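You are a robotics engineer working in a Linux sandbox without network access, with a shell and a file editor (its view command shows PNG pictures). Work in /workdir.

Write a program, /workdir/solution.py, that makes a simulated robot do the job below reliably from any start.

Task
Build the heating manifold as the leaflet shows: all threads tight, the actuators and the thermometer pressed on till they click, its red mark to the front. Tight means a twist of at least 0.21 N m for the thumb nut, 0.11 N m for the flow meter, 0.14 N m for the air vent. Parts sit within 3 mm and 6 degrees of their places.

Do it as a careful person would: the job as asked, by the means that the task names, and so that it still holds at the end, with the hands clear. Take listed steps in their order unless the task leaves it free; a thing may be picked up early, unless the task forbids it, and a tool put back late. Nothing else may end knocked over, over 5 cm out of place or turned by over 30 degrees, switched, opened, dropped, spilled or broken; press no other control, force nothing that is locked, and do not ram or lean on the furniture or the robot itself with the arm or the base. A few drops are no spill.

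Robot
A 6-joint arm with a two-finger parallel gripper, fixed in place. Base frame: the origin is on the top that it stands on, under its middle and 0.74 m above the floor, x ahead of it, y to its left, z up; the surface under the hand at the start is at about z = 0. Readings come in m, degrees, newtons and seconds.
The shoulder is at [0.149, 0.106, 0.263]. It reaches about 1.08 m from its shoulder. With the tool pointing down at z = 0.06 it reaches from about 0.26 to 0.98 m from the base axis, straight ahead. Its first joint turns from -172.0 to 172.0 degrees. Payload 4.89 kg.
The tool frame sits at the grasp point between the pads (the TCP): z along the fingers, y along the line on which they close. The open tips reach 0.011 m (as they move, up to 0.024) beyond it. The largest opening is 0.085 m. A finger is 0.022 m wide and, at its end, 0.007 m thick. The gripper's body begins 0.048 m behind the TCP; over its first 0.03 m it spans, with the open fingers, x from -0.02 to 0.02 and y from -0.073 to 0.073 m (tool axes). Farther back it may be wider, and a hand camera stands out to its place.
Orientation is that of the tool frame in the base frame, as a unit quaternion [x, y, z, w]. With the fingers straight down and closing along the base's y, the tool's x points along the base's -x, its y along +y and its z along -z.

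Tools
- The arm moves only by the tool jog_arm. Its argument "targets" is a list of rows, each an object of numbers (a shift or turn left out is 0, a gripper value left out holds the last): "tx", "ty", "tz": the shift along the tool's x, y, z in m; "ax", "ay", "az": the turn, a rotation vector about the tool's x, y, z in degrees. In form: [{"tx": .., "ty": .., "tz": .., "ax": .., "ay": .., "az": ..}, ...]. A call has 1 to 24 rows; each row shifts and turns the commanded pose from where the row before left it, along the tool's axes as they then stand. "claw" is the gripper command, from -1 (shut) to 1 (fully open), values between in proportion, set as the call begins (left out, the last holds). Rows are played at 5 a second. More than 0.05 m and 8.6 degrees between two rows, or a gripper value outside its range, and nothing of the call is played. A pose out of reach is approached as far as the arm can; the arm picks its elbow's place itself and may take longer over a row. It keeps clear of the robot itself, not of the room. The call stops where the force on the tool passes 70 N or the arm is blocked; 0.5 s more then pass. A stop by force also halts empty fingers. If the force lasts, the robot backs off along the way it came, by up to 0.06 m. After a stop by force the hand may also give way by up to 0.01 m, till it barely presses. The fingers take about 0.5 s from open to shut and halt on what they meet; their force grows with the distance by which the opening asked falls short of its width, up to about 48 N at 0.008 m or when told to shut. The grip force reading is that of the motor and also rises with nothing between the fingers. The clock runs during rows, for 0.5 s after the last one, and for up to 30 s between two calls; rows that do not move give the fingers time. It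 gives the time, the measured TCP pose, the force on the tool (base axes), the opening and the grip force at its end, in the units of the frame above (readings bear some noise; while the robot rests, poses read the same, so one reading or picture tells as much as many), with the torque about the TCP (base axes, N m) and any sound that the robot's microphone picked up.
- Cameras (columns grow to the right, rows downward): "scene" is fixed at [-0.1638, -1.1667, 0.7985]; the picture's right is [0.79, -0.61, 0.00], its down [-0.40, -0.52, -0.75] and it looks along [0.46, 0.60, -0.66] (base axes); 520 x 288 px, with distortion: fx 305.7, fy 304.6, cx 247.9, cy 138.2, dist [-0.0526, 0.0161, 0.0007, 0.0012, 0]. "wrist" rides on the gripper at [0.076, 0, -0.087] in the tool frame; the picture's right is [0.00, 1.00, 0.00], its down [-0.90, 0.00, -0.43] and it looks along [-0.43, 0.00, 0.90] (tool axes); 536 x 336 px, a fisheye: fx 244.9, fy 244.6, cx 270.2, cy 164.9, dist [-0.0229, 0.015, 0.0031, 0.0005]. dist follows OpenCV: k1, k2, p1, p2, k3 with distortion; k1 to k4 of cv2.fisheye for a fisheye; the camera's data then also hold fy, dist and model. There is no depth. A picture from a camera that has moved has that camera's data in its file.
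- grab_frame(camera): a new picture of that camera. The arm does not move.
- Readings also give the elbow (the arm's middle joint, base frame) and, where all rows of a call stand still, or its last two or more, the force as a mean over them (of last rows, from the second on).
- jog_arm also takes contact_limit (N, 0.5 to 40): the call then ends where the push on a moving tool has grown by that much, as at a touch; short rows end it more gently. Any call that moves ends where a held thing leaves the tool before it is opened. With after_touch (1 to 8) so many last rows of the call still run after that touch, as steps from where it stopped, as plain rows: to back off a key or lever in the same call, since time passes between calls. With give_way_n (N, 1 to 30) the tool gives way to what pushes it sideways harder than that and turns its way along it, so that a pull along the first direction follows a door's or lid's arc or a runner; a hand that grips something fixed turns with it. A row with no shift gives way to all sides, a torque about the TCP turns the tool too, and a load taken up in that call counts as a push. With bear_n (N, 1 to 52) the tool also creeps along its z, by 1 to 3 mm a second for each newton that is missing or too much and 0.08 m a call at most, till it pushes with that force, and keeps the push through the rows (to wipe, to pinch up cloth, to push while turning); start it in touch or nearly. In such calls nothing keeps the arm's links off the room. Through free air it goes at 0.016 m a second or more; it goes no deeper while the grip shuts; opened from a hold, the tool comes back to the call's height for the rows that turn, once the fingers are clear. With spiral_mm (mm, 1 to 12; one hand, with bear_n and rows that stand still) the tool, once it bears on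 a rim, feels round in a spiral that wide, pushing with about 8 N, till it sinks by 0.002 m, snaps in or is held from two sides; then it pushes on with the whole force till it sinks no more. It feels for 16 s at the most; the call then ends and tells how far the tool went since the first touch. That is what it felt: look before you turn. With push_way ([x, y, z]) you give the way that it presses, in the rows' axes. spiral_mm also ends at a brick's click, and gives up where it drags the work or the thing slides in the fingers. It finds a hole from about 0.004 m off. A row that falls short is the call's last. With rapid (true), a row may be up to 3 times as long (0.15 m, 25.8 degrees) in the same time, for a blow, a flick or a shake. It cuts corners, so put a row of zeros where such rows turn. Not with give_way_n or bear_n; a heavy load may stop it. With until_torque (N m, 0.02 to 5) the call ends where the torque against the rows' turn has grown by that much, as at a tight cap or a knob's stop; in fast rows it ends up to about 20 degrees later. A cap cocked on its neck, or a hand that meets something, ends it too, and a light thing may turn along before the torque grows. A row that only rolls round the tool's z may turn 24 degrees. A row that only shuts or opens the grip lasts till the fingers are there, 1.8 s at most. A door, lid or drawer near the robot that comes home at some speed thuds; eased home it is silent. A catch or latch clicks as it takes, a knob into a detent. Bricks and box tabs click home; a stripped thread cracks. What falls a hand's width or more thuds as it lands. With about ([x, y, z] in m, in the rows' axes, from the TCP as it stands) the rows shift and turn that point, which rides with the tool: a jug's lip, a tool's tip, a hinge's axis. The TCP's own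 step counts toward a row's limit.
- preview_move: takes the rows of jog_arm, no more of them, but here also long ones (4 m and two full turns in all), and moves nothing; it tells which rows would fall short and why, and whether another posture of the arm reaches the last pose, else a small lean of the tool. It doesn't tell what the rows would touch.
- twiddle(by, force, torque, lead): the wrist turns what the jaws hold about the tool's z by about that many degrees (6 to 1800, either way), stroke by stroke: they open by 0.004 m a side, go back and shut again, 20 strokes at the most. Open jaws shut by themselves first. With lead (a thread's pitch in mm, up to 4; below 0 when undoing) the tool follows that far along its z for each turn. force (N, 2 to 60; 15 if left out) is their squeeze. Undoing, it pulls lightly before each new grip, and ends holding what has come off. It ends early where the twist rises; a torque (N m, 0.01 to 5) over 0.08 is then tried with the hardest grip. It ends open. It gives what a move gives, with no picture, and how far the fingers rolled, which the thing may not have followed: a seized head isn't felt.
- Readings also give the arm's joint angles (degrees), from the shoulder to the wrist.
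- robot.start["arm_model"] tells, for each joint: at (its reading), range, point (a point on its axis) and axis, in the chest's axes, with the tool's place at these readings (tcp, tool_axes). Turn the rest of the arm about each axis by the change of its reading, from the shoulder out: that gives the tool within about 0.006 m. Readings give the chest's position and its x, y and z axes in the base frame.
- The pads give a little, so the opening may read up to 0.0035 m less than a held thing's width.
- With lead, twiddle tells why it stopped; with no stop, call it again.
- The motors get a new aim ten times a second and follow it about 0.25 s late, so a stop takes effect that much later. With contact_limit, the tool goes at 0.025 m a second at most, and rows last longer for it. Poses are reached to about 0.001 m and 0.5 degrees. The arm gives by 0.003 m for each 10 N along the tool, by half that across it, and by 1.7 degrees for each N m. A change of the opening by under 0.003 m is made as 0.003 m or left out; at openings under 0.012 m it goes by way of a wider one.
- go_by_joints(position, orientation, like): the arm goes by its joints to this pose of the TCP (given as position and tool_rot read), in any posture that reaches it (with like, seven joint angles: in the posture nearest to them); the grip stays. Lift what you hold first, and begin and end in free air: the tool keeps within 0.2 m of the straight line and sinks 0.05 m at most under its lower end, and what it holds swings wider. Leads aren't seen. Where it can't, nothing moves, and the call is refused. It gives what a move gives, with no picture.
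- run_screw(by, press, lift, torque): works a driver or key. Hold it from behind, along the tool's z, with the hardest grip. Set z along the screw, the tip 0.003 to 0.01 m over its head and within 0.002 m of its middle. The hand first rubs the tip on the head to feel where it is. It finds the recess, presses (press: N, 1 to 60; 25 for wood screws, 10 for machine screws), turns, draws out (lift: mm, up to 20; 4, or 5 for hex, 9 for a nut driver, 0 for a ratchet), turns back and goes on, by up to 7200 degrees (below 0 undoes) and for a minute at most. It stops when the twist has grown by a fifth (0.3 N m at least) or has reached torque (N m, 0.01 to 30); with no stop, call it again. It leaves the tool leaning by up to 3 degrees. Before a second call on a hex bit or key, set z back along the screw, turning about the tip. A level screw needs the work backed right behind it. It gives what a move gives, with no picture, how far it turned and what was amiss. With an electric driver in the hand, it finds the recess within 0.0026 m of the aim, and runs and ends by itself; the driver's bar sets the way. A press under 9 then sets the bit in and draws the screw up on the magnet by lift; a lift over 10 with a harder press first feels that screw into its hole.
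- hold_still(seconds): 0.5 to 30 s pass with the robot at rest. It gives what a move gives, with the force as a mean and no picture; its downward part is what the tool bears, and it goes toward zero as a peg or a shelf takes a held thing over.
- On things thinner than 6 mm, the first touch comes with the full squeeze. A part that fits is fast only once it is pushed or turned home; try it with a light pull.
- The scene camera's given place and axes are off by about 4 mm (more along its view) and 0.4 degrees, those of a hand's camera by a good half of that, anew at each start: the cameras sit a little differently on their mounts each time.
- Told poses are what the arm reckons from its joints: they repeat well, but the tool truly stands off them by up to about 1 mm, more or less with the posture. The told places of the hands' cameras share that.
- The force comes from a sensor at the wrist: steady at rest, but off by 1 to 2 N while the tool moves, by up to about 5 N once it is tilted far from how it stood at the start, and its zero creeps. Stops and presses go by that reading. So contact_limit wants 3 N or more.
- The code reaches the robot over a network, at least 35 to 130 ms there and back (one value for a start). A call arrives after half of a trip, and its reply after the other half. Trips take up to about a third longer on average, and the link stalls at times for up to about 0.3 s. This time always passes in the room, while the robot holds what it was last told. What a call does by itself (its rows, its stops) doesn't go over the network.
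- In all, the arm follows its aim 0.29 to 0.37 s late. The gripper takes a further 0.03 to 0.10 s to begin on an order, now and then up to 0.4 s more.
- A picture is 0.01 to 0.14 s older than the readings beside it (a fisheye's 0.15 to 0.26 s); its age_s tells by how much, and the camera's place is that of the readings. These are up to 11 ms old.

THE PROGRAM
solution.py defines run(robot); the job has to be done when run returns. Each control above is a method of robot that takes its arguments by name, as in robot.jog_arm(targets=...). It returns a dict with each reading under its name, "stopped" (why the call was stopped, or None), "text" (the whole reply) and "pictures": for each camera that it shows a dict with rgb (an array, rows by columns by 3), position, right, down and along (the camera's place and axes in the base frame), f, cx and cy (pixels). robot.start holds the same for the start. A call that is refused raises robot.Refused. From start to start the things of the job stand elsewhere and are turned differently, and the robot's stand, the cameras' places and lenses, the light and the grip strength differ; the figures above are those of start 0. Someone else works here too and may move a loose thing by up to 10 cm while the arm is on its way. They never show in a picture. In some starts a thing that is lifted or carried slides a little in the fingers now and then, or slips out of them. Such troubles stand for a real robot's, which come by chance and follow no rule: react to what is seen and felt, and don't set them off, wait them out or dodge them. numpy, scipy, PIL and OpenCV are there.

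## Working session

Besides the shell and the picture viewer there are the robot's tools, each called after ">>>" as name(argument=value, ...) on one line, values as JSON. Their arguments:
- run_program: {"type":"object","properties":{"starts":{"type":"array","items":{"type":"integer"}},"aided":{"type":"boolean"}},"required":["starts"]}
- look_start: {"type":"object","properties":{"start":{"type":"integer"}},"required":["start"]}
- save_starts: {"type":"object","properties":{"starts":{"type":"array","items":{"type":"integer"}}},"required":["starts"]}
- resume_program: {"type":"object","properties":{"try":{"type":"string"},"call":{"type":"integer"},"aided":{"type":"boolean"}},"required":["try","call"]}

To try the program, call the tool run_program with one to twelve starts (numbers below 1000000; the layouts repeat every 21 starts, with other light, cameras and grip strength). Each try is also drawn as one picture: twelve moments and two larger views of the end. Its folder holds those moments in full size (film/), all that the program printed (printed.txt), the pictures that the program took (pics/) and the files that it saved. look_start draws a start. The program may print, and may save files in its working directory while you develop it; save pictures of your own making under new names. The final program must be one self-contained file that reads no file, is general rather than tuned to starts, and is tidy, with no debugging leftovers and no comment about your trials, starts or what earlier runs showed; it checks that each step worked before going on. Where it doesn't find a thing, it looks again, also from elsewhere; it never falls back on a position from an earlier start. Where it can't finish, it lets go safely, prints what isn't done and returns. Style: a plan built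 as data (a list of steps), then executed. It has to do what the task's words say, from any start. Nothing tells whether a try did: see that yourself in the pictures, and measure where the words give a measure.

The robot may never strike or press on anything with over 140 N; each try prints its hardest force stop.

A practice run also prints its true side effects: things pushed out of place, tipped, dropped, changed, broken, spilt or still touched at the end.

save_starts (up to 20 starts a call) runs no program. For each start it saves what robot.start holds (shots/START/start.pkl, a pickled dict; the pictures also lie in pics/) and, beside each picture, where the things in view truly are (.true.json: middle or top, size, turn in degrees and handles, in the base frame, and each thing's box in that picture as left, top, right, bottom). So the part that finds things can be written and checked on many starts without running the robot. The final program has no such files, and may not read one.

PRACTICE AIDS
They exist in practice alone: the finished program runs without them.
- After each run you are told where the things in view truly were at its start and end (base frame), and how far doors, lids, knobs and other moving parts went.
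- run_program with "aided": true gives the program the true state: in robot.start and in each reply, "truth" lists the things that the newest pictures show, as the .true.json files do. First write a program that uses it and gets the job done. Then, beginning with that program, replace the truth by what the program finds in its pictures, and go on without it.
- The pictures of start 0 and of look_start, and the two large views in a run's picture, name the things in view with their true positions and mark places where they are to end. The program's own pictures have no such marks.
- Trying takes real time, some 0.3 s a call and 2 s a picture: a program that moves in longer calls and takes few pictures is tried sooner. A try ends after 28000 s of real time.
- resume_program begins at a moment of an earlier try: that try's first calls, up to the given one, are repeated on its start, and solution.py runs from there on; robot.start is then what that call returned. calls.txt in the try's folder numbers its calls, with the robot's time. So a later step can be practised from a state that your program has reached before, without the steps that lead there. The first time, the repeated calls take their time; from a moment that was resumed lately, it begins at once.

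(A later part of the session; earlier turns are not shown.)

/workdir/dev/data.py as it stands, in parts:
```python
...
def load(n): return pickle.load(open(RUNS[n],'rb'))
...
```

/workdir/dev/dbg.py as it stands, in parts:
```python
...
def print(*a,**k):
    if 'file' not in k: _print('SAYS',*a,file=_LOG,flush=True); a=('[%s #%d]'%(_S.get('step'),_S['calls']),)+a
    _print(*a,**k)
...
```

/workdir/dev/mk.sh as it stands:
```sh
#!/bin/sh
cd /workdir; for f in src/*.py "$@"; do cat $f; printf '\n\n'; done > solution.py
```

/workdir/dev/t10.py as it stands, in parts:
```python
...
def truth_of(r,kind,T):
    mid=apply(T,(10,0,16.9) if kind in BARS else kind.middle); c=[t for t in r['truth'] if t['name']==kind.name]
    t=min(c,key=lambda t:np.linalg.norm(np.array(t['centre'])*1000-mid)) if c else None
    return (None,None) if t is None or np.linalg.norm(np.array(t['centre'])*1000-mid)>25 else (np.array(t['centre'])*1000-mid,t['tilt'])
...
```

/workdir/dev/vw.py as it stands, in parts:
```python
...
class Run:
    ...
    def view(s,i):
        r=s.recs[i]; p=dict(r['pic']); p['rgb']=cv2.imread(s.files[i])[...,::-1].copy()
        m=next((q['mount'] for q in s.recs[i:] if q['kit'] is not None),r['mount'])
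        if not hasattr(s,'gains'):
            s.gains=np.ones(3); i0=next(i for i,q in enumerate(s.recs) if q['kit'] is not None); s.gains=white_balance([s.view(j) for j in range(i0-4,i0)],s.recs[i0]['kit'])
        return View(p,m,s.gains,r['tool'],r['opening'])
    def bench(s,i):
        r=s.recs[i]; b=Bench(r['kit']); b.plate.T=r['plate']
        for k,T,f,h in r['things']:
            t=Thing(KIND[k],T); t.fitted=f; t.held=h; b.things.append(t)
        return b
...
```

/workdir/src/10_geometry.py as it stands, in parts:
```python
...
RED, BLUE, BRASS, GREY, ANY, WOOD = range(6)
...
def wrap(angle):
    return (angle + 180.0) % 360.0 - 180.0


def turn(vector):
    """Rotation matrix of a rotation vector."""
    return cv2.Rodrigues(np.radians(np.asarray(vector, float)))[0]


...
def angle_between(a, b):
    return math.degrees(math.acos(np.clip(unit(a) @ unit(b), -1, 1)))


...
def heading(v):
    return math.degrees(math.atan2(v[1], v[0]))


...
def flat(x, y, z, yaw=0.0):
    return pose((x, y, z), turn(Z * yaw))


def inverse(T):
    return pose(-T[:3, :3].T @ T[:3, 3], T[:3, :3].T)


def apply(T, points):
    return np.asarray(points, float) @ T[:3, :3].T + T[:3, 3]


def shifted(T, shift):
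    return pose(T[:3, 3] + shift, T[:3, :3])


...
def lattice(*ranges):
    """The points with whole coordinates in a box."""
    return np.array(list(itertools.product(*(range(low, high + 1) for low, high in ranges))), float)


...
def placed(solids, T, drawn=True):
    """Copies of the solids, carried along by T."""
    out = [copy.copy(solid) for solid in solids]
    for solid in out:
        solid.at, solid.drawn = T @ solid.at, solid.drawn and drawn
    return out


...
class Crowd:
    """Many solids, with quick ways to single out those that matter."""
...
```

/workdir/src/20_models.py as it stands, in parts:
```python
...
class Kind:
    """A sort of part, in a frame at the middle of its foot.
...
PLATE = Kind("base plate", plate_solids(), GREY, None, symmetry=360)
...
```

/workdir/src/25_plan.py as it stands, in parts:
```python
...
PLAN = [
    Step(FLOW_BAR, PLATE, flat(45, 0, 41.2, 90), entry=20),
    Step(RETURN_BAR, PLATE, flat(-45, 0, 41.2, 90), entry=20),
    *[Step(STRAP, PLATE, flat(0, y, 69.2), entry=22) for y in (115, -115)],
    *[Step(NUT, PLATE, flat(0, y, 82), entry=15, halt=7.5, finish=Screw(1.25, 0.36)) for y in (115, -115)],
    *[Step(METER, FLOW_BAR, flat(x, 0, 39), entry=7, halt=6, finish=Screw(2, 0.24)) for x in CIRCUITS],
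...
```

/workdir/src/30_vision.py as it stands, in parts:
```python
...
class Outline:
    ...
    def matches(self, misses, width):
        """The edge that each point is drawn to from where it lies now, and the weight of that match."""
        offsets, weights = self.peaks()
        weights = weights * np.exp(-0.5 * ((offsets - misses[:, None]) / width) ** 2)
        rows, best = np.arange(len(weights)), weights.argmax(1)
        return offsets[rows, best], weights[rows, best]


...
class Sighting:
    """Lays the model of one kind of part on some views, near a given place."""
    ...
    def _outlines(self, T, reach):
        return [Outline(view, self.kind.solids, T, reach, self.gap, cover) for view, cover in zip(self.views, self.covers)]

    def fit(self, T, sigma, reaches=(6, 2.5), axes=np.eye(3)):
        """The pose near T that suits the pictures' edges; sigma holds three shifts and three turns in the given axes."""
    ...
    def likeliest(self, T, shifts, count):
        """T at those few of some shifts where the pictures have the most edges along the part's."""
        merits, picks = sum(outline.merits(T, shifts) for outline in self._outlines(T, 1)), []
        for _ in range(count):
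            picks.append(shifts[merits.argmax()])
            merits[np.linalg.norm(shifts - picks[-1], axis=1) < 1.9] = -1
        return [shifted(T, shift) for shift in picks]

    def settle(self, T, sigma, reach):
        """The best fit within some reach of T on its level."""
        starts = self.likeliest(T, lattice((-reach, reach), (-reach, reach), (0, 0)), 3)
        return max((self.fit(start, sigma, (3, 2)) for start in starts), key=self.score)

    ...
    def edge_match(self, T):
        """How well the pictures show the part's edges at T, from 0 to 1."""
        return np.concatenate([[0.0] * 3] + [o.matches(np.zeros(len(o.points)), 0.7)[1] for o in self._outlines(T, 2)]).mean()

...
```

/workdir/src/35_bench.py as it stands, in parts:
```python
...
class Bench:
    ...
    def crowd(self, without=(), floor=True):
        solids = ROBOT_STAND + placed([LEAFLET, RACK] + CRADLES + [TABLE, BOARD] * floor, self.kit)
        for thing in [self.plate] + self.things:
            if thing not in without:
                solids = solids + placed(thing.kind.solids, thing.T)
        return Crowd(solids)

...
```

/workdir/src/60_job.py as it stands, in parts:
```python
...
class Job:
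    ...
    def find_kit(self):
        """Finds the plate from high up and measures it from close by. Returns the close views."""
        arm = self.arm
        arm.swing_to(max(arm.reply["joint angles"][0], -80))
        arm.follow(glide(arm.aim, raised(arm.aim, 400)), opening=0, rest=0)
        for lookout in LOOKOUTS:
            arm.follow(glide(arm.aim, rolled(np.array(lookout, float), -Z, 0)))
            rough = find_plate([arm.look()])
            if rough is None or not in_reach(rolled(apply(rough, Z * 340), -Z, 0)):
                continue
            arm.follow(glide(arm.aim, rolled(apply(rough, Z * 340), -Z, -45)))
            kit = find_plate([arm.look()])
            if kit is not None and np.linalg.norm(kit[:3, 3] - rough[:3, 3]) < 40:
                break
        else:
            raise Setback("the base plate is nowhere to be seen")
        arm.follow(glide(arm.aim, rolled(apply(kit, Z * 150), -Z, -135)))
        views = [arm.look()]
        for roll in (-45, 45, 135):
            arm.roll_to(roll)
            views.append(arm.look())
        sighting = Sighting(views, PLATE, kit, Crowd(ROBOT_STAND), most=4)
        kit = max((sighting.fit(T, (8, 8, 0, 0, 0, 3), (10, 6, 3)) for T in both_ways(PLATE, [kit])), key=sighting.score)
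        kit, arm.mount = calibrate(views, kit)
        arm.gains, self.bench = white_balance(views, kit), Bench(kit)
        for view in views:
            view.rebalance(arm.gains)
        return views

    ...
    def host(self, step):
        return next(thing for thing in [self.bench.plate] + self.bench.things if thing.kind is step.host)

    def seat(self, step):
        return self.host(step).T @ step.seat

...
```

```bash
cd /workdir; cat dev/dbg.py dev/vw.py dev/t13.py dev/lg.sh dev/ed.py; ls runs
```

```text
import re,pickle,time,sys,traceback
PATIENCE=2400
_LOG=open('log.txt','w'); _VIEWS=[]; _S={'calls':0,'job':None,'truth':[]}
_SKIP=('clock','position','tool_rot','force','moment','opening','grip_force','joint angles','elbow','joints allow','chest','mean force')
def log(*a): print(*a,file=_LOG,flush=True)
def _r(v,n=1): return np.round(np.asarray(v,float),n).tolist()
def _kit(p): return apply(inverse(_S['job'].bench.kit),p) if _S['job'] and _S['job'].bench else p
def _who(): return '>'.join(f.name for f in traceback.extract_stack() if f.filename.endswith('solution.py') and f.name in _NAMES)
_NAMES={k for c in (Job,Arm) for k in vars(c)}-{'do','attempt','_note','jog','__init__'}
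_note0=Arm._note
def _n(self,reply):
    _note0(self,reply); _S['calls']+=1
    if _S['calls']>2500: raise SystemError('too many calls')
    t=' ; '.join(l for l in reply['text'].split('\n') if not l.startswith(_SKIP+('stops so far',))).replace("the force on the tool changed by as much as was asked; the commanded pose now lies on the row's line, as far along as the tool got",'touch')
    log(' #%d t%.0f'%(_S['calls']-1,reply['clock']),_who(),_r(_kit(self.T[:3,3])),'r%.0f l%.0f'%(roll_of(self.T),angle_between(self.T[:3,2],-Z)),'F',_r(self.force,0),'w%.1f/%.0f'%(self.opening,self.squeeze),t)
    return reply
Arm._note=_n
_cf=Arm.can_follow
def _c(self,poses):
    _S['calls']+=1; some = [poses[k] for k in np.unique(np.linspace(0, len(poses) - 1, 24).round().astype(int))]
    t=self.robot.preview_move(targets=rows_through(self.aim, some))["text"]
    if "fall short" in t: log('  PREVIEW',_r(poses[-1][:3,3],0),_r(poses[-1][:3,2],2),re.sub(r'(\d+, )+','..',t)[:130])
    return "fall short" not in t
Arm.can_follow=_c
def _l(self):
    r=self.robot.grab_frame(camera='wrist'); _S['calls']+=1; _S['truth']=r.get('truth',[]); j=_S['job']; p=dict(r['pictures']['wrist']); p['rgb']=None
    _VIEWS.append(dict(who=_who(),call=_S['calls']-1,pic=p,tool=self.T,opening=self.opening,mount=self.mount,gains=self.gains,truth=_S['truth'],step=_S.get('step'),
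        kit=j.bench and j.bench.kit,plate=j.bench and j.bench.plate.T,things=j.bench and [(t.kind.name,t.T,t.fitted,t is j.held) for t in j.bench.things],in_hand=j.in_hand if j.held else None))
    log(' #%d look %d'%(_S['calls']-1,len(_VIEWS)-1),_who())
    _S['view']=View(r['pictures']['wrist'],self.mount,self.gains,self.T,self.opening); return _S['view']
Arm.look=_l
def _true(kind,T):
    mid=apply(T,(10,0,16.9) if kind in BARS else kind.middle); c=[t for t in _S['truth'] if t['name']==kind.name]
    if not c: return 'no truth'
    t=min(c,key=lambda t:np.linalg.norm(np.array(t['centre'])*1000-mid))
    return 'true-est %s tilt %.0f/%s'%(_r(np.array(t['centre'])*1000-mid),angle_between(T[:3,2],Z),t['tilt'])
def _after(cls,name,f):
    old=getattr(cls,name)
    def new(self,*a,**k):
        out=old(self,*a,**k); f(self,out,*a,**k); return out
    setattr(cls,name,new)
_after(Job,'__init__',lambda s,o,*a:_S.update(job=s))
_after(Bench,'refresh',lambda s,o,th,v:log('  refresh',th.kind.name,'%.2f'%getattr(th,'score',0),_r(_kit(th.middle),0),_true(th.kind,th.T)))
_after(Bench,'search',lambda s,o,v,w,*a,**k:log('  search',len(v),'missing',[k.name for k in s.missing(w)],' | '.join('%s %.2f %s t%.0f'%(t.kind.name[:6],getattr(t,'score',0),_r(_kit(t.middle),0),t.tilt) for t in s.things if t.kind in w and not t.fitted)))
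_after(Job,'find_kit',lambda s,o:log('  kit',_r(s.bench.kit[:3,3]),'%.2f'%heading(s.bench.kit[:3,0]),'mount',_r(s.arm.mount[:3,3]),_r(turn_of(s.arm.mount[:3,:3]),2)))
_after(Job,'take',lambda s,o,th,g:log('  took lean',g.grip.lean,'cost',g.grip.cost,'in hand',_r(s.in_hand[:3,3])))
_after(Job,'check_hold',lambda s,o,v:log('  hold',_r(s.in_hand[:3,3]),'lean %.1f'%angle_between(s.in_hand[:3,2],-Z),_true(s.held.kind,v.tool@s.in_hand)))
_after(Job,'check_host',lambda s,o,st,v:(lambda h:log('  host',_r(_kit(h.T[:3,3]),2),'%.2f'%wrap(heading(h.T[:3,0])-heading(s.bench.kit[:3,0])),_true(h.kind,h.T)))(s.host(st)))
def _mark(s,th):
    if th.kind is not THERMOMETER: return ''
    M=toward_mark(_S['view'],th.T); m='mark %s'%(M if M is None else '%.1f'%wrap(180+heading(M[:3,0])-heading(s.bench.plate.T[:3,0]))); print(m); return m
_after(Job,'confirm',lambda s,o,st,th:log('  confirm %.2f'%th.score,_true(th.kind,th.T),_mark(s,th)))
_after(Bench,'sits',lambda s,o,th,*a:o or log('  sits no %.2f'%th.score))
_do=Job.do
def _d(self,step):
    _S['step']=[k for k,s in enumerate(PLAN) if s is step][0]; log('STEP',_S['step'],step.kind.name,'cpu %.0f'%time.process_time()); return _do(self,step)
Job.do=_d
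_print=print
def print(*a,**k):
    if 'file' not in k: _print('SAYS',*a,file=_LOG,flush=True); a=('[%s #%d]'%(_S.get('step'),_S['calls']),)+a
    _print(*a,**k)
_run=run
def run(robot):
    try: _run(robot)
    finally:
        pickle.dump(_VIEWS,open('views.pkl','wb')); print('cpu %.0f'%time.process_time())
from t2 import *
KIND={k.name:k for k in WANT}
class Run:
    def __init__(s,name):
        s.dir=glob.glob(f'/workdir/runs/{name}')[0]; s.recs=pickle.load(open(s.dir+'/views.pkl','rb')); s.files=sorted(glob.glob(s.dir+'/pics/*_wrist.png'),key=lambda f:int(f.split('/')[-1].split('_')[0]))[1:]; assert len(s.files)==len(s.recs),(len(s.files),len(s.recs))
    def view(s,i):
        r=s.recs[i]; p=dict(r['pic']); p['rgb']=cv2.imread(s.files[i])[...,::-1].copy()
        m=next((q['mount'] for q in s.recs[i:] if q['kit'] is not None),r['mount'])
        if not hasattr(s,'gains'):
            s.gains=np.ones(3); i0=next(i for i,q in enumerate(s.recs) if q['kit'] is not None); s.gains=white_balance([s.view(j) for j in range(i0-4,i0)],s.recs[i0]['kit'])
        return View(p,m,s.gains,r['tool'],r['opening'])
    def bench(s,i):
        r=s.recs[i]; b=Bench(r['kit']); b.plate.T=r['plate']
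        for k,T,f,h in r['things']:
            t=Thing(KIND[k],T); t.fitted=f; t.held=h; b.things.append(t)
        return b
    def target(s,i,b):
        r=s.recs[i]; aim=apply(r['tool'],(0,0,70)); return min([t for t in b.things if t.kind is PLAN[r['step']].kind],key=lambda t:np.linalg.norm(t.middle-aim))
# host regression
from t10 import *
stats={}; rng=np.random.default_rng(0)
for n in sys.argv[1:]:
    R=Run(n); out=[]
    for i,r in enumerate(R.recs):
        if r['who']!='insert': continue
        st=PLAN[r['step']]; v=R.view(i); b=R.bench(i); held=[t for t in b.things if t.held][0]; host=next(t for t in [b.plate]+b.things if t.kind is st.host)
        others=Crowd(b.crowd(without=[host,held],floor=False).solids+placed(st.kind.solids,v.tool@r['in_hand']))
        S=Sighting([v],host.kind,host.T,others); sig=(1.5,1.5,0,0,0,0.5); T=S.fit(host.T,sig,(4,2.5)); p=apply(host.T,st.seat[:3,3])
        Q=S.settle(host.T,sig,7); a=rng.uniform(0,360); W=S.settle(shifted(host.T,turn(Z*a)@X*rng.uniform(14,60)),sig,7); N=S.settle(shifted(host.T,turn(Z*a)@X*5),sig,7)
        d=lambda A:np.linalg.norm(apply(A,st.seat[:3,3])-apply(T,st.seat[:3,3]))
        if d(Q)>1 or S.edge_match(T)<0.45: print(n,i,st.kind.name,*['%s %s'%(parts(S,A),np.round(truth_of(r,host.kind,A)[0],1) if host.kind in BARS else '') for A in (host.T,T,Q)],sep=' | ')
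        stats.setdefault(st.kind.name,[]).append((S.edge_match(T),S.edge_match(W),d(Q),d(N),d(host.T)))
for k,v in stats.items():
    v=np.array(v); print('%-14s %d right %.2f/%.2f wrong %.2f/%.2f dQ %.1f/%.1f dN %.1f/%.1f moved %.1f/%.1f'%(k,len(v),np.median(v[:,0]),v[:,0].min(),*[f(v[:,c]) for c in (1,2,3,4) for f in (np.median,np.max)]))
#!/bin/sh
# lg.sh run_start from to : compact log
awk -v a=$2 -v b=$3 '{ if ($1 ~ /^#/) n=substr($1,2)+0; if (n>=a && n<=b) print }' /workdir/runs/$1/log.txt | grep -v "survey>look_at" | sed 's/>follow//; s/\.0\([],]\)/\1/g; s/-0\([],]\)/0\1/g; s/, /,/g; s/the commanded pose is now the measured one//' | cut -c1-${4:-200}
def sub(f,a,b):
    f='/workdir/src/'+f if '/' not in f else f
    s=open(f).read(); assert s.count(a)==1,(f,s.count(a),a); open(f,'w').write(s.replace(a,b,1))
def cut(f,a,b,new):
    """replace from the start of a up to the start of b"""
    f='/workdir/src/'+f if '/' not in f else f
    s=open(f).read(); assert s.count(a)==1,(f,s.count(a),a); i=s.index(a); j=len(s) if b is None else s.index(b,i); open(f,'w').write(s[:i]+new+s[j:])
002_start1
003_start0
004_start0
005_start0
006_start0
007_start0
008_start0
009_start0
010_start1
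010_start4
010_start5
010_start9
011_start0
011_start11
011_start13
011_start15
011_start17
011_start18
011_start19
011_start2
011_start3
011_start5
011_start6
011_start7
012_start13
013_start0
013_start2
014_start0
014_start7
015_start0
015_start1
015_start13
015_start2
015_start4
015_start5
015_start7
015_start9
016_start0
016_start1
016_start13
016_start2
016_start3
016_start4
016_start5
016_start9
017_start0
```

```bash
cd /workdir/dev; cat t10.py | head -30; cat t2.py | head -30; cat base.py | head -30
```

```text
# refresh regression over recorded approach views: t10.py run names...
from vw import *
def truth_of(r,kind,T):
    mid=apply(T,(10,0,16.9) if kind in BARS else kind.middle); c=[t for t in r['truth'] if t['name']==kind.name]
    t=min(c,key=lambda t:np.linalg.norm(np.array(t['centre'])*1000-mid)) if c else None
    return (None,None) if t is None or np.linalg.norm(np.array(t['centre'])*1000-mid)>25 else (np.array(t['centre'])*1000-mid,t['tilt'])
if __name__=='__main__':
  stats={}; t0=time.time()
  for n in sys.argv[1:]:
    R=Run(n); out=[]
    for i,r in enumerate(R.recs):
        if r['who']!='fetch>approach' or R.recs[i-1]['who'].startswith('fetch>approach'): continue
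        b=R.bench(i); th=R.target(i,b); T0=th.T; ok=b.refresh(th,[R.view(i)]); e,tilt=truth_of(r,th.kind,th.T)
        if e is None: e,tilt=(T0-th.T)[:3,3],th.tilt
        d=np.linalg.norm(e[:2]); stats.setdefault(th.kind.name,[]).append((d,th.score))
        if not ok or d>1.6 or abs(min(tilt,180-tilt)-min(th.tilt,180-th.tilt))>5: out.append('%d %s %s %.2f %s t%.0f/%.0f'%(i,th.kind.name[:6],ok,th.score,np.round(e,1),th.tilt,tilt))
    print(n,' | '.join(out))
  print(' | '.join('%s %.2f %.2f/%.2f'%(k[:6],np.median(np.array(v)[:,0]),np.median(np.array(v)[:,1]),np.min(np.array(v)[:,1])) for k,v in stats.items()),'%.0f s'%(time.time()-t0))
from t1 import *
def parts(S,T):
    e=np.concatenate([[0.0]*3]+[o.matches(np.zeros(len(o.points)),0.7)[1] for o in S._outlines(T,2)]).mean()
    return '%.2f/%.2f'%(2*S.score(T)-e,e)
def both(v,k,Q,sc,pad=6):
    a=draw(v,[(k.solids,Q)],sc=sc,crop='auto',gap=2.5,pad=pad); w=copy.copy(v); w.rgb=np.uint8(np.clip(v.paints@np.array([[255,0,0],[0,0,255],[220,220,0],[150,150,150]]),0,255))
    return np.hstack([a,draw(w,[(k.solids,Q)],sc=sc,crop='auto',gap=2.5,pad=pad)])
if __name__=='__main__':
  ims=[]
  for n in (0,1,4,18):
    s=load(n);K,M=cal[n];T=truths(s); V=[mkview(r,M) for r in s[1:10]]; b=Bench(K); o=b.crowd(floor=False); out=[]
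    for k,P in [(METER,K@flat(x,-195,19)) for x in(-120,0)]+[(VENT,K@flat(60,-195,19))]:
        S=Sighting(V,k,P,o); Q=S.fit(P,(3,3,0,0,0,3*k.long),(4,2.5)); out.append('%s %s'%(k.name[:6],parts(S,Q)))
        if k is METER: ims+=[both(v,k,Q,3.5) for v in S.views]
    print(n,out)
  sheet(ims,4,'../v/s0.png')
import numpy as np, cv2, pickle, math
from scipy.spatial.transform import Rotation as Rot
def Rz(d): return Rot.from_euler('z',d,degrees=True).as_matrix()
def Ry(d): return Rot.from_euler('y',d,degrees=True).as_matrix()
def Rx(d): return Rot.from_euler('x',d,degrees=True).as_matrix()
DOWN=np.diag([-1.,1,-1])
def down(yaw): return Rz(yaw)@DOWN
CAMP=np.array([0.076,0,-0.087])*1000
def tip(w): return 11.5+math.sqrt(57.5**2-(w/2-5.5)**2)-44
SKIP=('clock','position','tool_rot','force','moment','opening','grip_force','joint angles','elbow','joints allow','chest','mean force')
class Arm:
    def __init__(s,robot):
        s.r=robot; s.note(robot.start); s.shots=[]; s.sync()
    def sync(s): s.cp,s.cR=s.p.copy(),s.R.copy()
    def note(s,r,tag=None):
        s.last=r; s.p=np.array(r['position'])*1000; s.R=Rot.from_quat(r['tool_rot']).as_matrix()
        if tag: print(tag,np.round(s.p,1),'yaw %.0f'%np.degrees(np.arctan2(-s.R[1,0],-s.R[0,0])),'F',r.get('mean force',r['force']),'M',r['moment'],'w %.1f'%(r['opening']*1000),r['grip_force'],'t',r['clock'],'|',' ; '.join(l for l in r['text'].split('\n') if not l.startswith(SKIP)).replace('the force on the tool changed by as much as was asked; the commanded pose now lies on the row\'s line, as far along as the tool got','touch'))
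        return r
    def rows(s,p0,R0,p,R,step=45,turn=8.):
        rv=Rot.from_matrix(R0.T@R).as_rotvec(degrees=True)
        n=max(1,int(math.ceil(max(np.linalg.norm(p-p0)/step,np.linalg.norm(rv)/turn))))
        out=[];Rk=R0;dR=Rot.from_rotvec(rv/n,degrees=True).as_matrix()
        for k in range(n):
            t=Rk.T@(p-p0)/n/1000; out.append(dict(zip(('tx','ty','tz','ax','ay','az'),map(float,[*t,*(rv/n)])))); Rk=Rk@dR
        return out
    def go(s,p,R=None,step=45,turn=8.,tag=None,**kw):
        p=np.array(p,float); R=s.cR if R is None else R
        rows=s.rows(s.cp,s.cR,p,R,step,turn)
        s.cp,s.cR=p,R
        for i in range(0,len(rows),24):
```

```bash
cd /workdir/dev; export OMP_NUM_THREADS=1 OPENBLAS_NUM_THREADS=1; head -20 t1.py; sh mk.sh; cat > t13.py <<'E'
# host regression
from t10 import *
stats={}; rng=np.random.default_rng(0)
for n in sys.argv[1:]:
    R=Run(n); out=[]
    for i,r in enumerate(R.recs):
        if r['who']!='insert': continue
        st=PLAN[r['step']]; v=R.view(i); b=R.bench(i); held=[t for t in b.things if t.held][0]; host=next(t for t in [b.plate]+b.things if t.kind is st.host)
        if st.host is PLATE: continue
        built=[b.plate]+[t for t in b.things if t.fitted]
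        others=Crowd(b.crowd(without=[host,held],floor=False).solids+placed(st.kind.solids,v.tool@r['in_hand']))
        S=Sighting([v],host.kind,host.T,others); sig=(1.5,1.5,0,0,0,0.5); T=S.fit(host.T,sig,(4,2.5))
        t0=time.time()
        whole=Kind('manifold',sum((placed(t.kind.solids,inverse(host.T)@t.T) for t in built),[]),GREY,None)
        o2=Crowd(b.crowd(without=built+[held],floor=False).solids+placed(st.kind.solids,v.tool@r['in_hand']))
        M=Sighting([v],whole,host.T,o2)
        if not M.views: print('no view',n,i); continue
        A=M.fit(host.T,sig,(4,2.5))
        res=[]
        for start in (host.T,shifted(host.T,turn(Z*rng.uniform(0,360))@X*4)):
            c=[M.fit(s,sig,(3,2)) for s in M.likeliest(start,lattice((-6,6),(-6,6),(0,0)),2)]+[M.fit(start,sig,(4,2.5))]
            res.append(max(c,key=M.edge_match))
        B,C=res; D=S.fit(B,(0.5,0.5,0,0,0,0.1),(2,)); dt=time.time()-t0
        W=M.settle(shifted(host.T,turn(Z*rng.uniform(0,360))@X*rng.uniform(14,60)),sig,6)
        def err(P):
            e=truth_of(r,host.kind,P)[0]
            return np.nan if e is None else np.linalg.norm(e[:2])
        dd=lambda P,Q:np.linalg.norm(apply(P,st.seat[:3,3])-apply(Q,st.seat[:3,3]))
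        row=(err(host.T),err(T),err(A),err(B),err(C),err(D),M.edge_match(B),M.edge_match(W),dd(B,C),dd(B,D),dt)
        stats.setdefault(st.kind.name,[]).append(row)
        if err(B)>1.3 or dd(B,C)>0.7: print(n,i,st.kind.name,np.round(row,2))
print('prior, bar, whole, dense, dense from off, +bar | match right, wrong, dBC, dBD, s')
for k,v in stats.items():
    v=np.array(v); print('%-14s %d'%(k,len(v)),' '.join('%.2f/%.2f'%(np.nanmedian(v[:,c]),(np.nanmin if c==6 else np.nanmax)(v[:,c])) for c in range(v.shape[1])))
E
(python t13.py 016_start2 016_start5 015_start7 014_start0 > /tmp/o1 2>&1 &  python t13.py 016_start9 016_start13 015_start2 015_start5 > /tmp/o2 2>&1; wait); cat /tmp/o1 /tmp/o2
```

```text
from data import *
WANT={FLOW_BAR:1,RETURN_BAR:1,STRAP:2,NUT:2,METER:3,LOCK_RING:3,VENT:1,THERMOMETER:1,ADAPTER:3,ACTUATOR:3}
def report(b,T,only_bad=True):
    out=[]
    for th in b.things:
        c=[t for t in T if t['name']==th.kind.name]; mid=th.middle
        if th.kind in(FLOW_BAR,RETURN_BAR): mid=apply(th.T,(10,0,17))
        t=min(c,key=lambda t:np.linalg.norm(np.array(t['centre'])*1000-mid)) if c else None
        d=np.linalg.norm(np.array(t['centre'])*1000-mid) if t else 99
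        out.append('%s %.2f %s'%(th.kind.name[:6] if th.kind is not FLOW_BAR else 'fbar',getattr(th,'score',0),('d%.0f'%d+(' t%.0f/%.0f'%(th.tilt,t['tilt']) if th.tilt>2 or t['tilt']>2 else '')) if d<25 else str(np.round(apply(inverse(b.kit),mid)).astype(int))+' t%.0f'%th.tilt))
    return out
if __name__=='__main__':
  for n in map(int,sys.argv[1:]):
    s=load(n);K,M=cal[n];T=truths(s); t0=time.time()
    P=find_plate([mkview(s[0])]); t1=time.time()
    V=[mkview(r,M) for r in s[1:10]]; b=Bench(K); b.search(V,WANT)
    print(n,"plate",None if P is None else np.round(np.r_[(inverse(K)@P)[:2,3],heading((inverse(K)@P)[:3,0])],1),"%.1f %.1f"%(t1-t0,time.time()-t1),len(b.things),[k.name for k in WANT if sum(t.kind is k for t in b.things)<WANT[k]],"min",[(k.name[:7],round(float(min([t.score for t in b.things if t.kind is k]+[1])),2)) for k in (FLOW_BAR,METER,VENT)]," | ".join(x for x in report(b,T) if not(x[-2:] in("d0","d1","d2") or " t0" in x[-3:])))
015_start7 51 lock ring [1.17 1.09 1.35 1.32 1.36 1.07 0.56 0.21 0.06 0.31 0.67]
015_start7 54 lock ring [1.05 1.06 1.31 1.31 1.32 1.13 0.59 0.26 0.01 0.32 0.63]
015_start7 60 air vent [2.19 1.21 1.3  1.31 1.29 1.2  0.6  0.23 0.03 0.21 0.62]
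015_start7 73 thermometer [2.35 2.82 1.99 1.76 1.78 1.57 0.54 0.23 0.02 0.28 0.51]
015_start7 77 adapter ring [1.15 1.09 1.27 3.29 3.41 3.87 0.45 0.26 0.13 0.59 0.68]
015_start7 78 adapter ring [0.95 0.71 0.89 2.5  2.51 1.8  0.49 0.23 0.05 0.72 0.65]
015_start7 81 adapter ring [0.58 1.07 0.93 3.15 3.07 2.82 0.49 0.21 0.17 0.38 0.68]
015_start7 84 adapter ring [0.89 0.97 1.36 3.19 3.16 3.51 0.51 0.28 0.03 0.56 0.64]
015_start7 87 valve actuator [0.87 0.93 0.85 3.53 3.52 3.26 0.48 0.36 0.09 0.28 0.76]
015_start7 90 valve actuator [0.71 1.02 0.88 3.74 3.73 3.78 0.51 0.2  0.04 0.23 0.79]
015_start7 93 valve actuator [0.8  1.27 0.71 2.93 3.05 3.09 0.48 0.23 0.12 0.44 0.9 ]
prior, bar, whole, dense, dense from off, +bar | match right, wrong, dBC, dBD, s
flow meter     13 0.41/0.85 0.46/1.38 0.61/1.02 0.61/1.02 0.60/0.97 0.46/1.16 0.60/0.49 0.29/0.42 0.02/0.09 0.24/0.60 0.66/0.69
lock ring      9 0.99/1.17 0.94/1.22 0.73/1.35 0.73/1.32 0.77/1.36 0.81/1.18 0.59/0.52 0.23/0.41 0.03/0.14 0.21/0.32 0.63/0.67
air vent       7 0.68/2.19 0.69/1.23 0.74/1.30 0.73/1.31 0.73/1.29 0.71/1.20 0.60/0.44 0.23/0.38 0.03/0.12 0.13/0.34 0.58/0.62
thermometer    4 1.60/2.64 1.48/2.82 1.31/2.15 0.77/1.76 0.79/1.78 0.76/1.57 0.55/0.52 0.23/0.23 0.02/0.11 0.31/0.38 0.61/0.68
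adapter ring   12 0.93/2.75 0.91/2.66 0.95/1.75 0.97/3.29 0.98/3.41 0.78/3.87 0.49/0.44 0.21/0.33 0.04/0.17 0.40/0.72 0.61/0.68
valve actuator 9 0.75/1.28 0.93/1.27 0.45/0.88 0.49/3.74 0.48/3.73 0.69/3.78 0.48/0.43 0.21/0.36 0.03/0.12 0.37/0.69 0.73/0.90
016_start9 30 flow meter [1.69 1.3  1.52 1.52 1.52 1.29 0.63 0.32 0.01 0.28 0.69]
016_start9 54 thermometer [0.59 2.   2.07 2.12 2.05 2.05 0.65 0.38 0.07 0.12 0.72]
016_start9 66 valve actuator [0.61 2.16 2.28 2.28 2.3  2.39 0.58 0.33 0.02 0.19 0.83]
016_start9 72 valve actuator [2.57 2.27 2.48 2.48 2.52 2.34 0.6  0.28 0.05 0.23 0.71]
016_start13 49 air vent [1.27 0.87 1.34 1.34 1.35 0.94 0.6  0.19 0.03 0.42 0.56]
016_start13 55 adapter ring [2.73 0.74 1.41 1.31 1.28 0.69 0.53 0.14 0.03 0.68 0.59]
016_start13 58 adapter ring [1.   1.17 1.01 1.53 1.62 1.27 0.53 0.17 0.08 0.33 0.59]
016_start13 64 valve actuator [0.88 1.69 1.66 1.8  1.83 1.54 0.51 0.14 0.03 0.5  0.75]
016_start13 67 valve actuator [1.65 2.07 1.82 2.4  1.87 2.32 0.53 0.34 0.54 0.1  0.74]
016_start13 72 valve actuator [1.73 2.28 2.1  2.12 2.11 1.89 0.57 0.15 0.02 0.31 0.66]
prior, bar, whole, dense, dense from off, +bar | match right, wrong, dBC, dBD, s
flow meter     12 0.60/1.69 0.67/1.93 0.85/1.52 0.85/1.52 0.83/1.52 0.64/1.62 0.59/0.55 0.23/0.37 0.01/0.07 0.35/0.68 0.66/0.69
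lock ring      6 0.59/1.22 0.33/1.28 0.69/1.24 0.69/1.24 0.71/1.21 0.50/1.30 0.59/0.56 0.35/0.40 0.03/0.08 0.28/0.40 0.64/0.67
air vent       2 1.00/1.27 0.82/0.87 1.05/1.34 1.07/1.34 1.06/1.35 0.85/0.94 0.61/0.60 0.22/0.25 0.05/0.08 0.25/0.42 0.57/0.59
thermometer    2 0.82/1.06 1.39/2.00 1.17/2.07 1.20/2.12 1.18/2.05 1.29/2.05 0.60/0.54 0.31/0.38 0.04/0.07 0.38/0.63 0.70/0.72
adapter ring   6 1.31/2.73 0.85/3.54 0.93/1.41 0.95/1.53 0.95/1.62 0.74/1.27 0.56/0.53 0.18/0.39 0.06/0.08 0.28/0.68 0.61/0.68
valve actuator 6 1.69/2.57 2.22/2.68 1.96/2.48 2.20/2.48 1.99/2.52 2.10/2.39 0.58/0.51 0.23/0.34 0.04/0.54 0.22/0.50 0.75/0.83
```

```bash
cd /workdir/dev; export OMP_NUM_THREADS=1 OPENBLAS_NUM_THREADS=1; grep -n "def draw" -A14 data.py; cat > a.py <<'E'
from t10 import *
ims=[]
for n,i in (('015_start7',84),('016_start9',72)):
    R=Run(n); r=R.recs[i]
    st=PLAN[r['step']]; v=R.view(i); b=R.bench(i); held=[t for t in b.things if t.held][0]; host=next(t for t in [b.plate]+b.things if t.kind is st.host)
    built=[b.plate]+[t for t in b.things if t.fitted]; sig=(1.5,1.5,0,0,0,0.5)
    whole=Kind('manifold',sum((placed(t.kind.solids,inverse(host.T)@t.T) for t in built),[]),GREY,None)
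    o2=Crowd(b.crowd(without=built+[held],floor=False).solids+placed(st.kind.solids,v.tool@r['in_hand']))
    M=Sighting([v],whole,host.T,o2); start=host.T
    c=[M.fit(s,sig,(3,2)) for s in M.likeliest(start,lattice((-6,6),(-6,6),(0,0)),2)]+[M.fit(start,sig,(4,2.5))]
    print([(round(M.edge_match(P),2),np.round(truth_of(r,host.kind,P)[0],1)) for P in c]); print([(t.kind.name,np.round((inverse(b.plate.T)@t.T)[:3,3],1).tolist()) for t in built[1:5]], angle_between(v.tool[:3,2],-Z))
    B=max(c,key=M.edge_match); o=M._outlines(B,2)[0]
    im=cv2.resize(v.rgb,None,fx=3,fy=3,interpolation=cv2.INTER_CUBIC).copy()
    w=o.matches(np.zeros(len(o.points)),0.7)[1]
    for p,ww in zip(o.pixels,w): cv2.circle(im,tuple(np.round(p*3+1).astype(int)),1,(0,255,0) if ww>0.4 else (255,0,255),-1)
    ims.append(im[60:900,200:1400])
cv2.imwrite('../v/s0.png',np.vstack(ims)[...,::-1])
E
python a.py
```

```text
[(np.float64(0.51), array([ 0.5, -3.2, -2.6])), (np.float64(0.48), array([ 1.6, -2.7, -2.6])), (np.float64(0.38), array([-0.5, -1.3, -2.6]))]
[('return bar', [-46.6, 1.8, 41.1]), ('clamp strap', [0.1, 114.0, 68.8]), ('lock ring', [44.7, 24.9, 77.0]), ('lock ring', [44.9, -25.1, 77.0])] 0.5126640515881117
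[(np.float64(0.59), array([ 1. , -2.3, -2.1])), (np.float64(0.59), array([ 1. , -2.3, -2.1])), (np.float64(0.6), array([ 1.1, -2.2, -2.1]))]
[('flow bar', [45.3, 1.0, 41.2]), ('return bar', [-45.1, -0.2, 41.2]), ('clamp strap', [0.3, 115.0, 69.2]), ('clamp strap', [-0.7, -115.6, 69.2])] 6.164405171978229
```

View /workdir/v/s0.png

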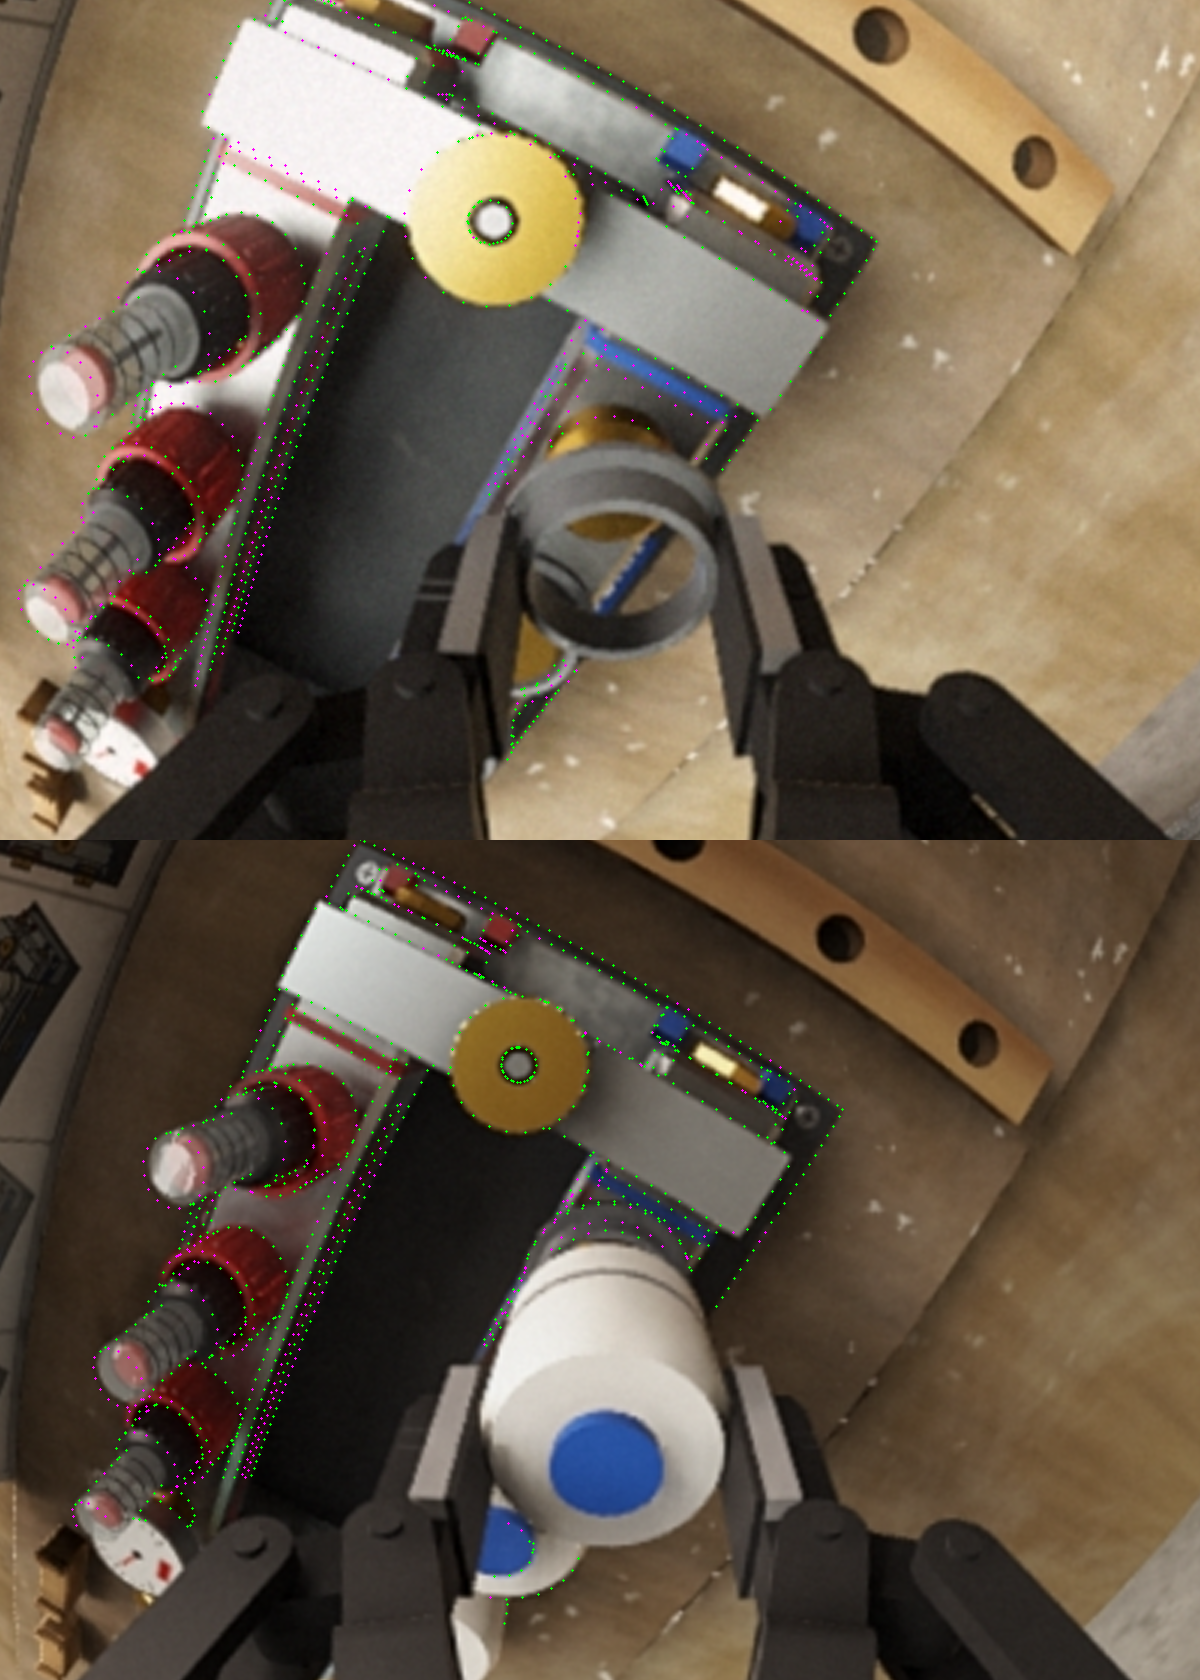

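```bash
cd /workdir/dev; export OMP_NUM_THREADS=1 OPENBLAS_NUM_THREADS=1; cat > a.py <<'E'
from t10 import *
for n in ('015_start7','016_start9','016_start13','016_start2','016_start5','014_start0','015_start2','015_start5'):
    R=Run(n); last=None; print(n)
    for i,r in enumerate(R.recs):
        if r['who']!='insert' or r['step']<2: continue
        T={t['name']:t for t in r['truth']}
        if i==[j for j,q in enumerate(R.recs) if q['who']=='insert'][3] and n=='015_start7': print(T.keys(), T.get('base plate'), T.get('flow bar'))
        if 'base plate' not in T: continue
        p=T['base plate']; P=flat(*(np.array(p['centre'])*1000),heading(r['kit'][:3,0])+wrap(4*(p.get('yaw',p.get('turn',0))-heading(r['kit'][:3,0])))/4)
        row=[np.round(apply(inverse(P),np.array(T[k]['centre'])*1000)[:2],1).tolist() if k in T else None for k in ('flow bar','return bar')]
        if last is None or any(a and b and np.abs(np.subtract(a,b)).max()>0.35 for a,b in zip(row,last)): print('   ',i,PLAN[r['step']].kind.name,row,np.round(apply(inverse(r['kit']),P[:3,3])[:2],1), [np.round((inverse(r['plate'])@t[1])[:2,3],1).tolist() for t in r['things'] if t[0][-3:]=='bar'])
        last=row
E
python a.py
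```

```text
015_start7
dict_keys(['flow bar', 'return bar', 'clamp strap', 'lock ring', 'adapter ring', 'thumb nut', 'flow meter', 'valve actuator']) None {'name': 'flow bar', 'centre': [0.365, -0.511, 0.058], 'size': [0.301, 0.036, 0.07], 'yaw': -90.0, 'tilt': 0, 'foot_top_z': [0.023, 0.093]}
016_start9
016_start13
016_start2
016_start5
014_start0
015_start2
015_start5
```

```bash
cd /workdir/dev; export OMP_NUM_THREADS=1 OPENBLAS_NUM_THREADS=1; cat > a.py <<'E'
from t10 import *
for n in ('015_start7','016_start9','016_start13','016_start2','016_start5','014_start0','015_start2','015_start5'):
    R=Run(n); last=None; print(n)
    for i,r in enumerate(R.recs):
        if r['who']!='insert' or r['step']<2: continue
        T={t['name']:t for t in r['truth']}
        P=r['kit']
        row=[np.round(apply(inverse(P),np.array(T[k]['centre'])*1000)[:2],1).tolist() if k in T else None for k in ('flow bar','return bar')]
        if last is None or any(a and b and np.abs(np.subtract(a,b)).max()>0.35 for a,b in zip(row,last)): print('   ',i,PLAN[r['step']].kind.name,row,[T[k]['yaw'] for k in ('flow bar','return bar') if k in T],'est plate',np.round((inverse(P)@r['plate'])[:2,3],1), [np.round((inverse(r['plate'])@t[1])[:2,3],1).tolist() for t in r['things'] if t[0][-3:]=='bar'])
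        last=[a or b for a,b in zip(row,last or row)]
E
python a.py
```

```text
015_start7
    24 clamp strap [[44.6, 9.1], [-45.4, 9.0]] [-90.0, -90.0] est plate [-0.4 -0.2] [[-44.5, -0.2], [45.3, -0.1]]
    39 flow meter [[44.6, 10.1], [-45.4, 10.0]] [-90.0, -90.0] est plate [-0.1  0.7] [[-44.7, -1.1], [45.1, -1.0]]
    48 lock ring [[43.6, 10.1], [-45.4, 10.0]] [-90.0, -90.0] est plate [-0.1  0.7] [[-44.7, -1.1], [44.7, -0.3]]
    60 air vent [[42.6, 12.1], [-47.4, 12.0]] [-90.0, -90.0] est plate [-0.1  0.7] [[-45.4, 0.0], [44.7, 0.0]]
016_start9
    18 clamp strap [[44.7, 11.0], [-45.8, 9.5]] [-45.0, -45.0] est plate [-1.2 -0.2] [[45.3, 1.0], [-45.1, -0.2]]
    27 thumb nut [[44.7, 11.0], [-45.8, 10.9]] [-45.0, -45.0] est plate [0.1 0. ] [[45.3, 1.0], [-45.1, -0.2]]
    30 flow meter [[44.0, 11.7], [-45.8, 10.9]] [-45.0, -45.0] est plate [0.3 0.8] [[45.3, 1.0], [-45.1, -0.2]]
    33 flow meter [[44.7, 12.4], [-45.8, 10.9]] [-45.0, -45.0] est plate [-0.   0.8] [[45.3, 1.0], [-45.1, -0.2]]
016_start13
    18 clamp strap [[44.8, 8.7], [-45.2, 8.9]] [-90.0, -90.0] est plate [-0.2 -0.5] [[-45.0, 0.1], [44.6, -1.0]]
    30 flow meter [[44.8, 9.7], [-45.2, 9.9]] [-90.0, -90.0] est plate [-0.4  1.2] [[-45.0, 0.1], [44.6, -1.0]]
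    33 flow meter [[44.8, 9.7], [-46.2, 9.9]] [-90.0, -90.0] est plate [0.6 0.8] [[-45.0, 0.1], [44.6, -1.0]]
    40 lock ring [[44.8, 10.7], [-45.2, 9.9]] [-90.0, -90.0] est plate [0.2 2.4] [[-45.0, 0.1], [44.6, -1.0]]
    72 valve actuator [[44.8, 9.7], [-45.2, 9.9]] [-90.0, -90.0] est plate [-1.7  0.9] [[-45.0, 0.1], [44.6, -1.0]]
016_start2
    18 clamp strap [[44.8, 9.4], [-45.2, 10.1]] [-90.0, -90.0] est plate [-0.3 -0.2] [[-45.0, 0.4], [44.8, -0.2]]
    28 thumb nut [[44.8, 10.4], [-45.2, 10.1]] [-90.0, -90.0] est plate [-0.3 -0.1] [[-45.0, 0.4], [44.8, -0.2]]
    31 flow meter [[44.8, 9.4], [-45.2, 10.1]] [-90.0, -90.0] est plate [ 0.4 -0.2] [[-45.0, 0.4], [44.8, -0.2]]
    54 lock ring [[44.8, 10.4], [-45.2, 10.1]] [-90.0, -90.0] est plate [0.5 1. ] [[-45.0, 0.4], [44.8, -0.2]]
    78 adapter ring [[44.8, 9.4], [-45.2, 10.1]] [-90.0, -90.0] est plate [ 0.  -0.3] [[-45.0, 0.4], [44.8, -0.2]]
016_start5
    21 clamp strap [[44.4, 9.7], [-46.6, 10.6]] [-90.0, -90.0] est plate [-0.6 -0.3] [[-45.2, 0.8], [44.5, -0.8]]
    41 flow meter [[44.4, 10.7], [-46.6, 11.6]] [-90.0, -90.0] est plate [-0.6  1.3] [[-45.2, 0.8], [44.5, -0.8]]
    51 lock ring [[43.4, 10.7], [-46.6, 11.6]] [-90.0, -90.0] est plate [-0.1  1.3] [[-45.2, 0.8], [44.5, -0.8]]
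014_start0
    46 clamp strap [[44.8, 10.6], [-45.2, 9.7]] [-90.0, -90.0] est plate [-0.1 -0.2] [[44.8, 0.4], [-44.9, 0.0]]
015_start2
    18 clamp strap [[44.9, 9.4], [-45.1, 9.2]] [-90.0, -90.0] est plate [-0.3  0. ] [[-44.9, -0.2], [45.3, -0.3]]
    28 thumb nut [[44.9, 10.4], [-46.1, 10.2]] [-90.0, -90.0] est plate [-0.6 -0. ] [[-44.6, -0.1], [45.6, -0.3]]
015_start5
```

```bash
cd /workdir; python - <<'E'
import json,glob,collections
c=collections.Counter()
for f in glob.glob('shots/*/pics/*.true.json')+glob.glob('shots/*/*.true.json'):
    d=json.load(open(f)); d=d if isinstance(d,list) else d.get('things',d)
    for t in d: c[t['name']]+=1
print(c)
import pickle
c=collections.Counter()
for f in glob.glob('runs/01[456]*/views.pkl'):
    for r in pickle.load(open(f,'rb')):
        for t in r['truth']: c[t['name']]+=1
print(c)
E
grep -h "SAYS" runs/01[3456]*/log.txt | sort | uniq -c | sort -rn; ls runs/016_start2
```

```text
Counter({'lock ring': 120, 'adapter ring': 120, 'clamp strap': 80, 'thumb nut': 80, 'flow meter': 80, 'valve actuator': 80, 'flow bar': 40, 'return bar': 40})
Counter({'lock ring': 4446, 'adapter ring': 4446, 'flow meter': 3014, 'thumb nut': 2964, 'valve actuator': 2964, 'clamp strap': 2914, 'flow bar': 1482, 'return bar': 1482})
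     19 SAYS flow meter: it is nowhere to be seen
     17 SAYS thumb nut: there is none that the hand can get at
     15 SAYS thermometer: there is none that the hand can get at
     14 SAYS flow bar: it isn't where it was
     10 SAYS adapter ring: there is none that the hand can get at
      9 SAYS clamp strap: there is none to be had
      7 SAYS thumb nut: there is no clear way
      6 SAYS flow meter: there is none that the hand can get at
      4 SAYS thumb nut: it doesn't go in
      4 SAYS return bar: it isn't where it was
      4 SAYS mark None
      3 SAYS flow meter: it doesn't come tight
      3 SAYS air vent: it doesn't go in
      3 SAYS Not done: thumb nut
      2 SAYS cpu 35
      2 SAYS cpu 32
      2 SAYS clamp strap: the fingers missed it
      2 SAYS Stopped: the flow meter could not be fitted. Not fitted: flow meter, lock ring, lock ring, lock ring, air vent, thermometer, adapter ring, adapter ring, adapter ring, valve actuator, valve actuator, valve actuator
      2 SAYS Not done: thermometer
      2 SAYS Not done: flow bar
      2 SAYS Not done: clamp strap
      1 SAYS thumb nut: the arm stopped: stopped in row 4: the held thing left the tool; the commanded pose is now the measured one
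      1 SAYS thumb nut: it isn't where it was
      1 SAYS mark -0.2
      1 SAYS flow meter: it slipped out of the fingers
      1 SAYS cpu 71
      1 SAYS cpu 62
      1 SAYS cpu 59
      1 SAYS cpu 57
      1 SAYS cpu 56
      1 SAYS cpu 52
      1 SAYS cpu 51
      1 SAYS cpu 48
      1 SAYS cpu 45
      1 SAYS cpu 44
      1 SAYS cpu 39
      1 SAYS cpu 28
      1 SAYS cpu 24
      1 SAYS clamp strap: it slipped out of the fingers
      1 SAYS clamp strap: it isn't where it was
      1 SAYS adapter ring: it slipped out of the fingers
      1 SAYS Stopped: the thumb nut could not be fitted. Not fitted: thumb nut, flow meter, flow meter, flow meter, lock ring, lock ring, lock ring, air vent, thermometer, adapter ring, adapter ring, adapter ring, valve actuator, valve actuator, valve actuator
      1 SAYS Stopped: the adapter ring could not be fitted. Not fitted: adapter ring, valve actuator, valve actuator, valve actuator
      1 SAYS Not done: flow meter
calls.txt
film
film.png
log.txt
pics
printed.txt
solution.py
views.pkl
```

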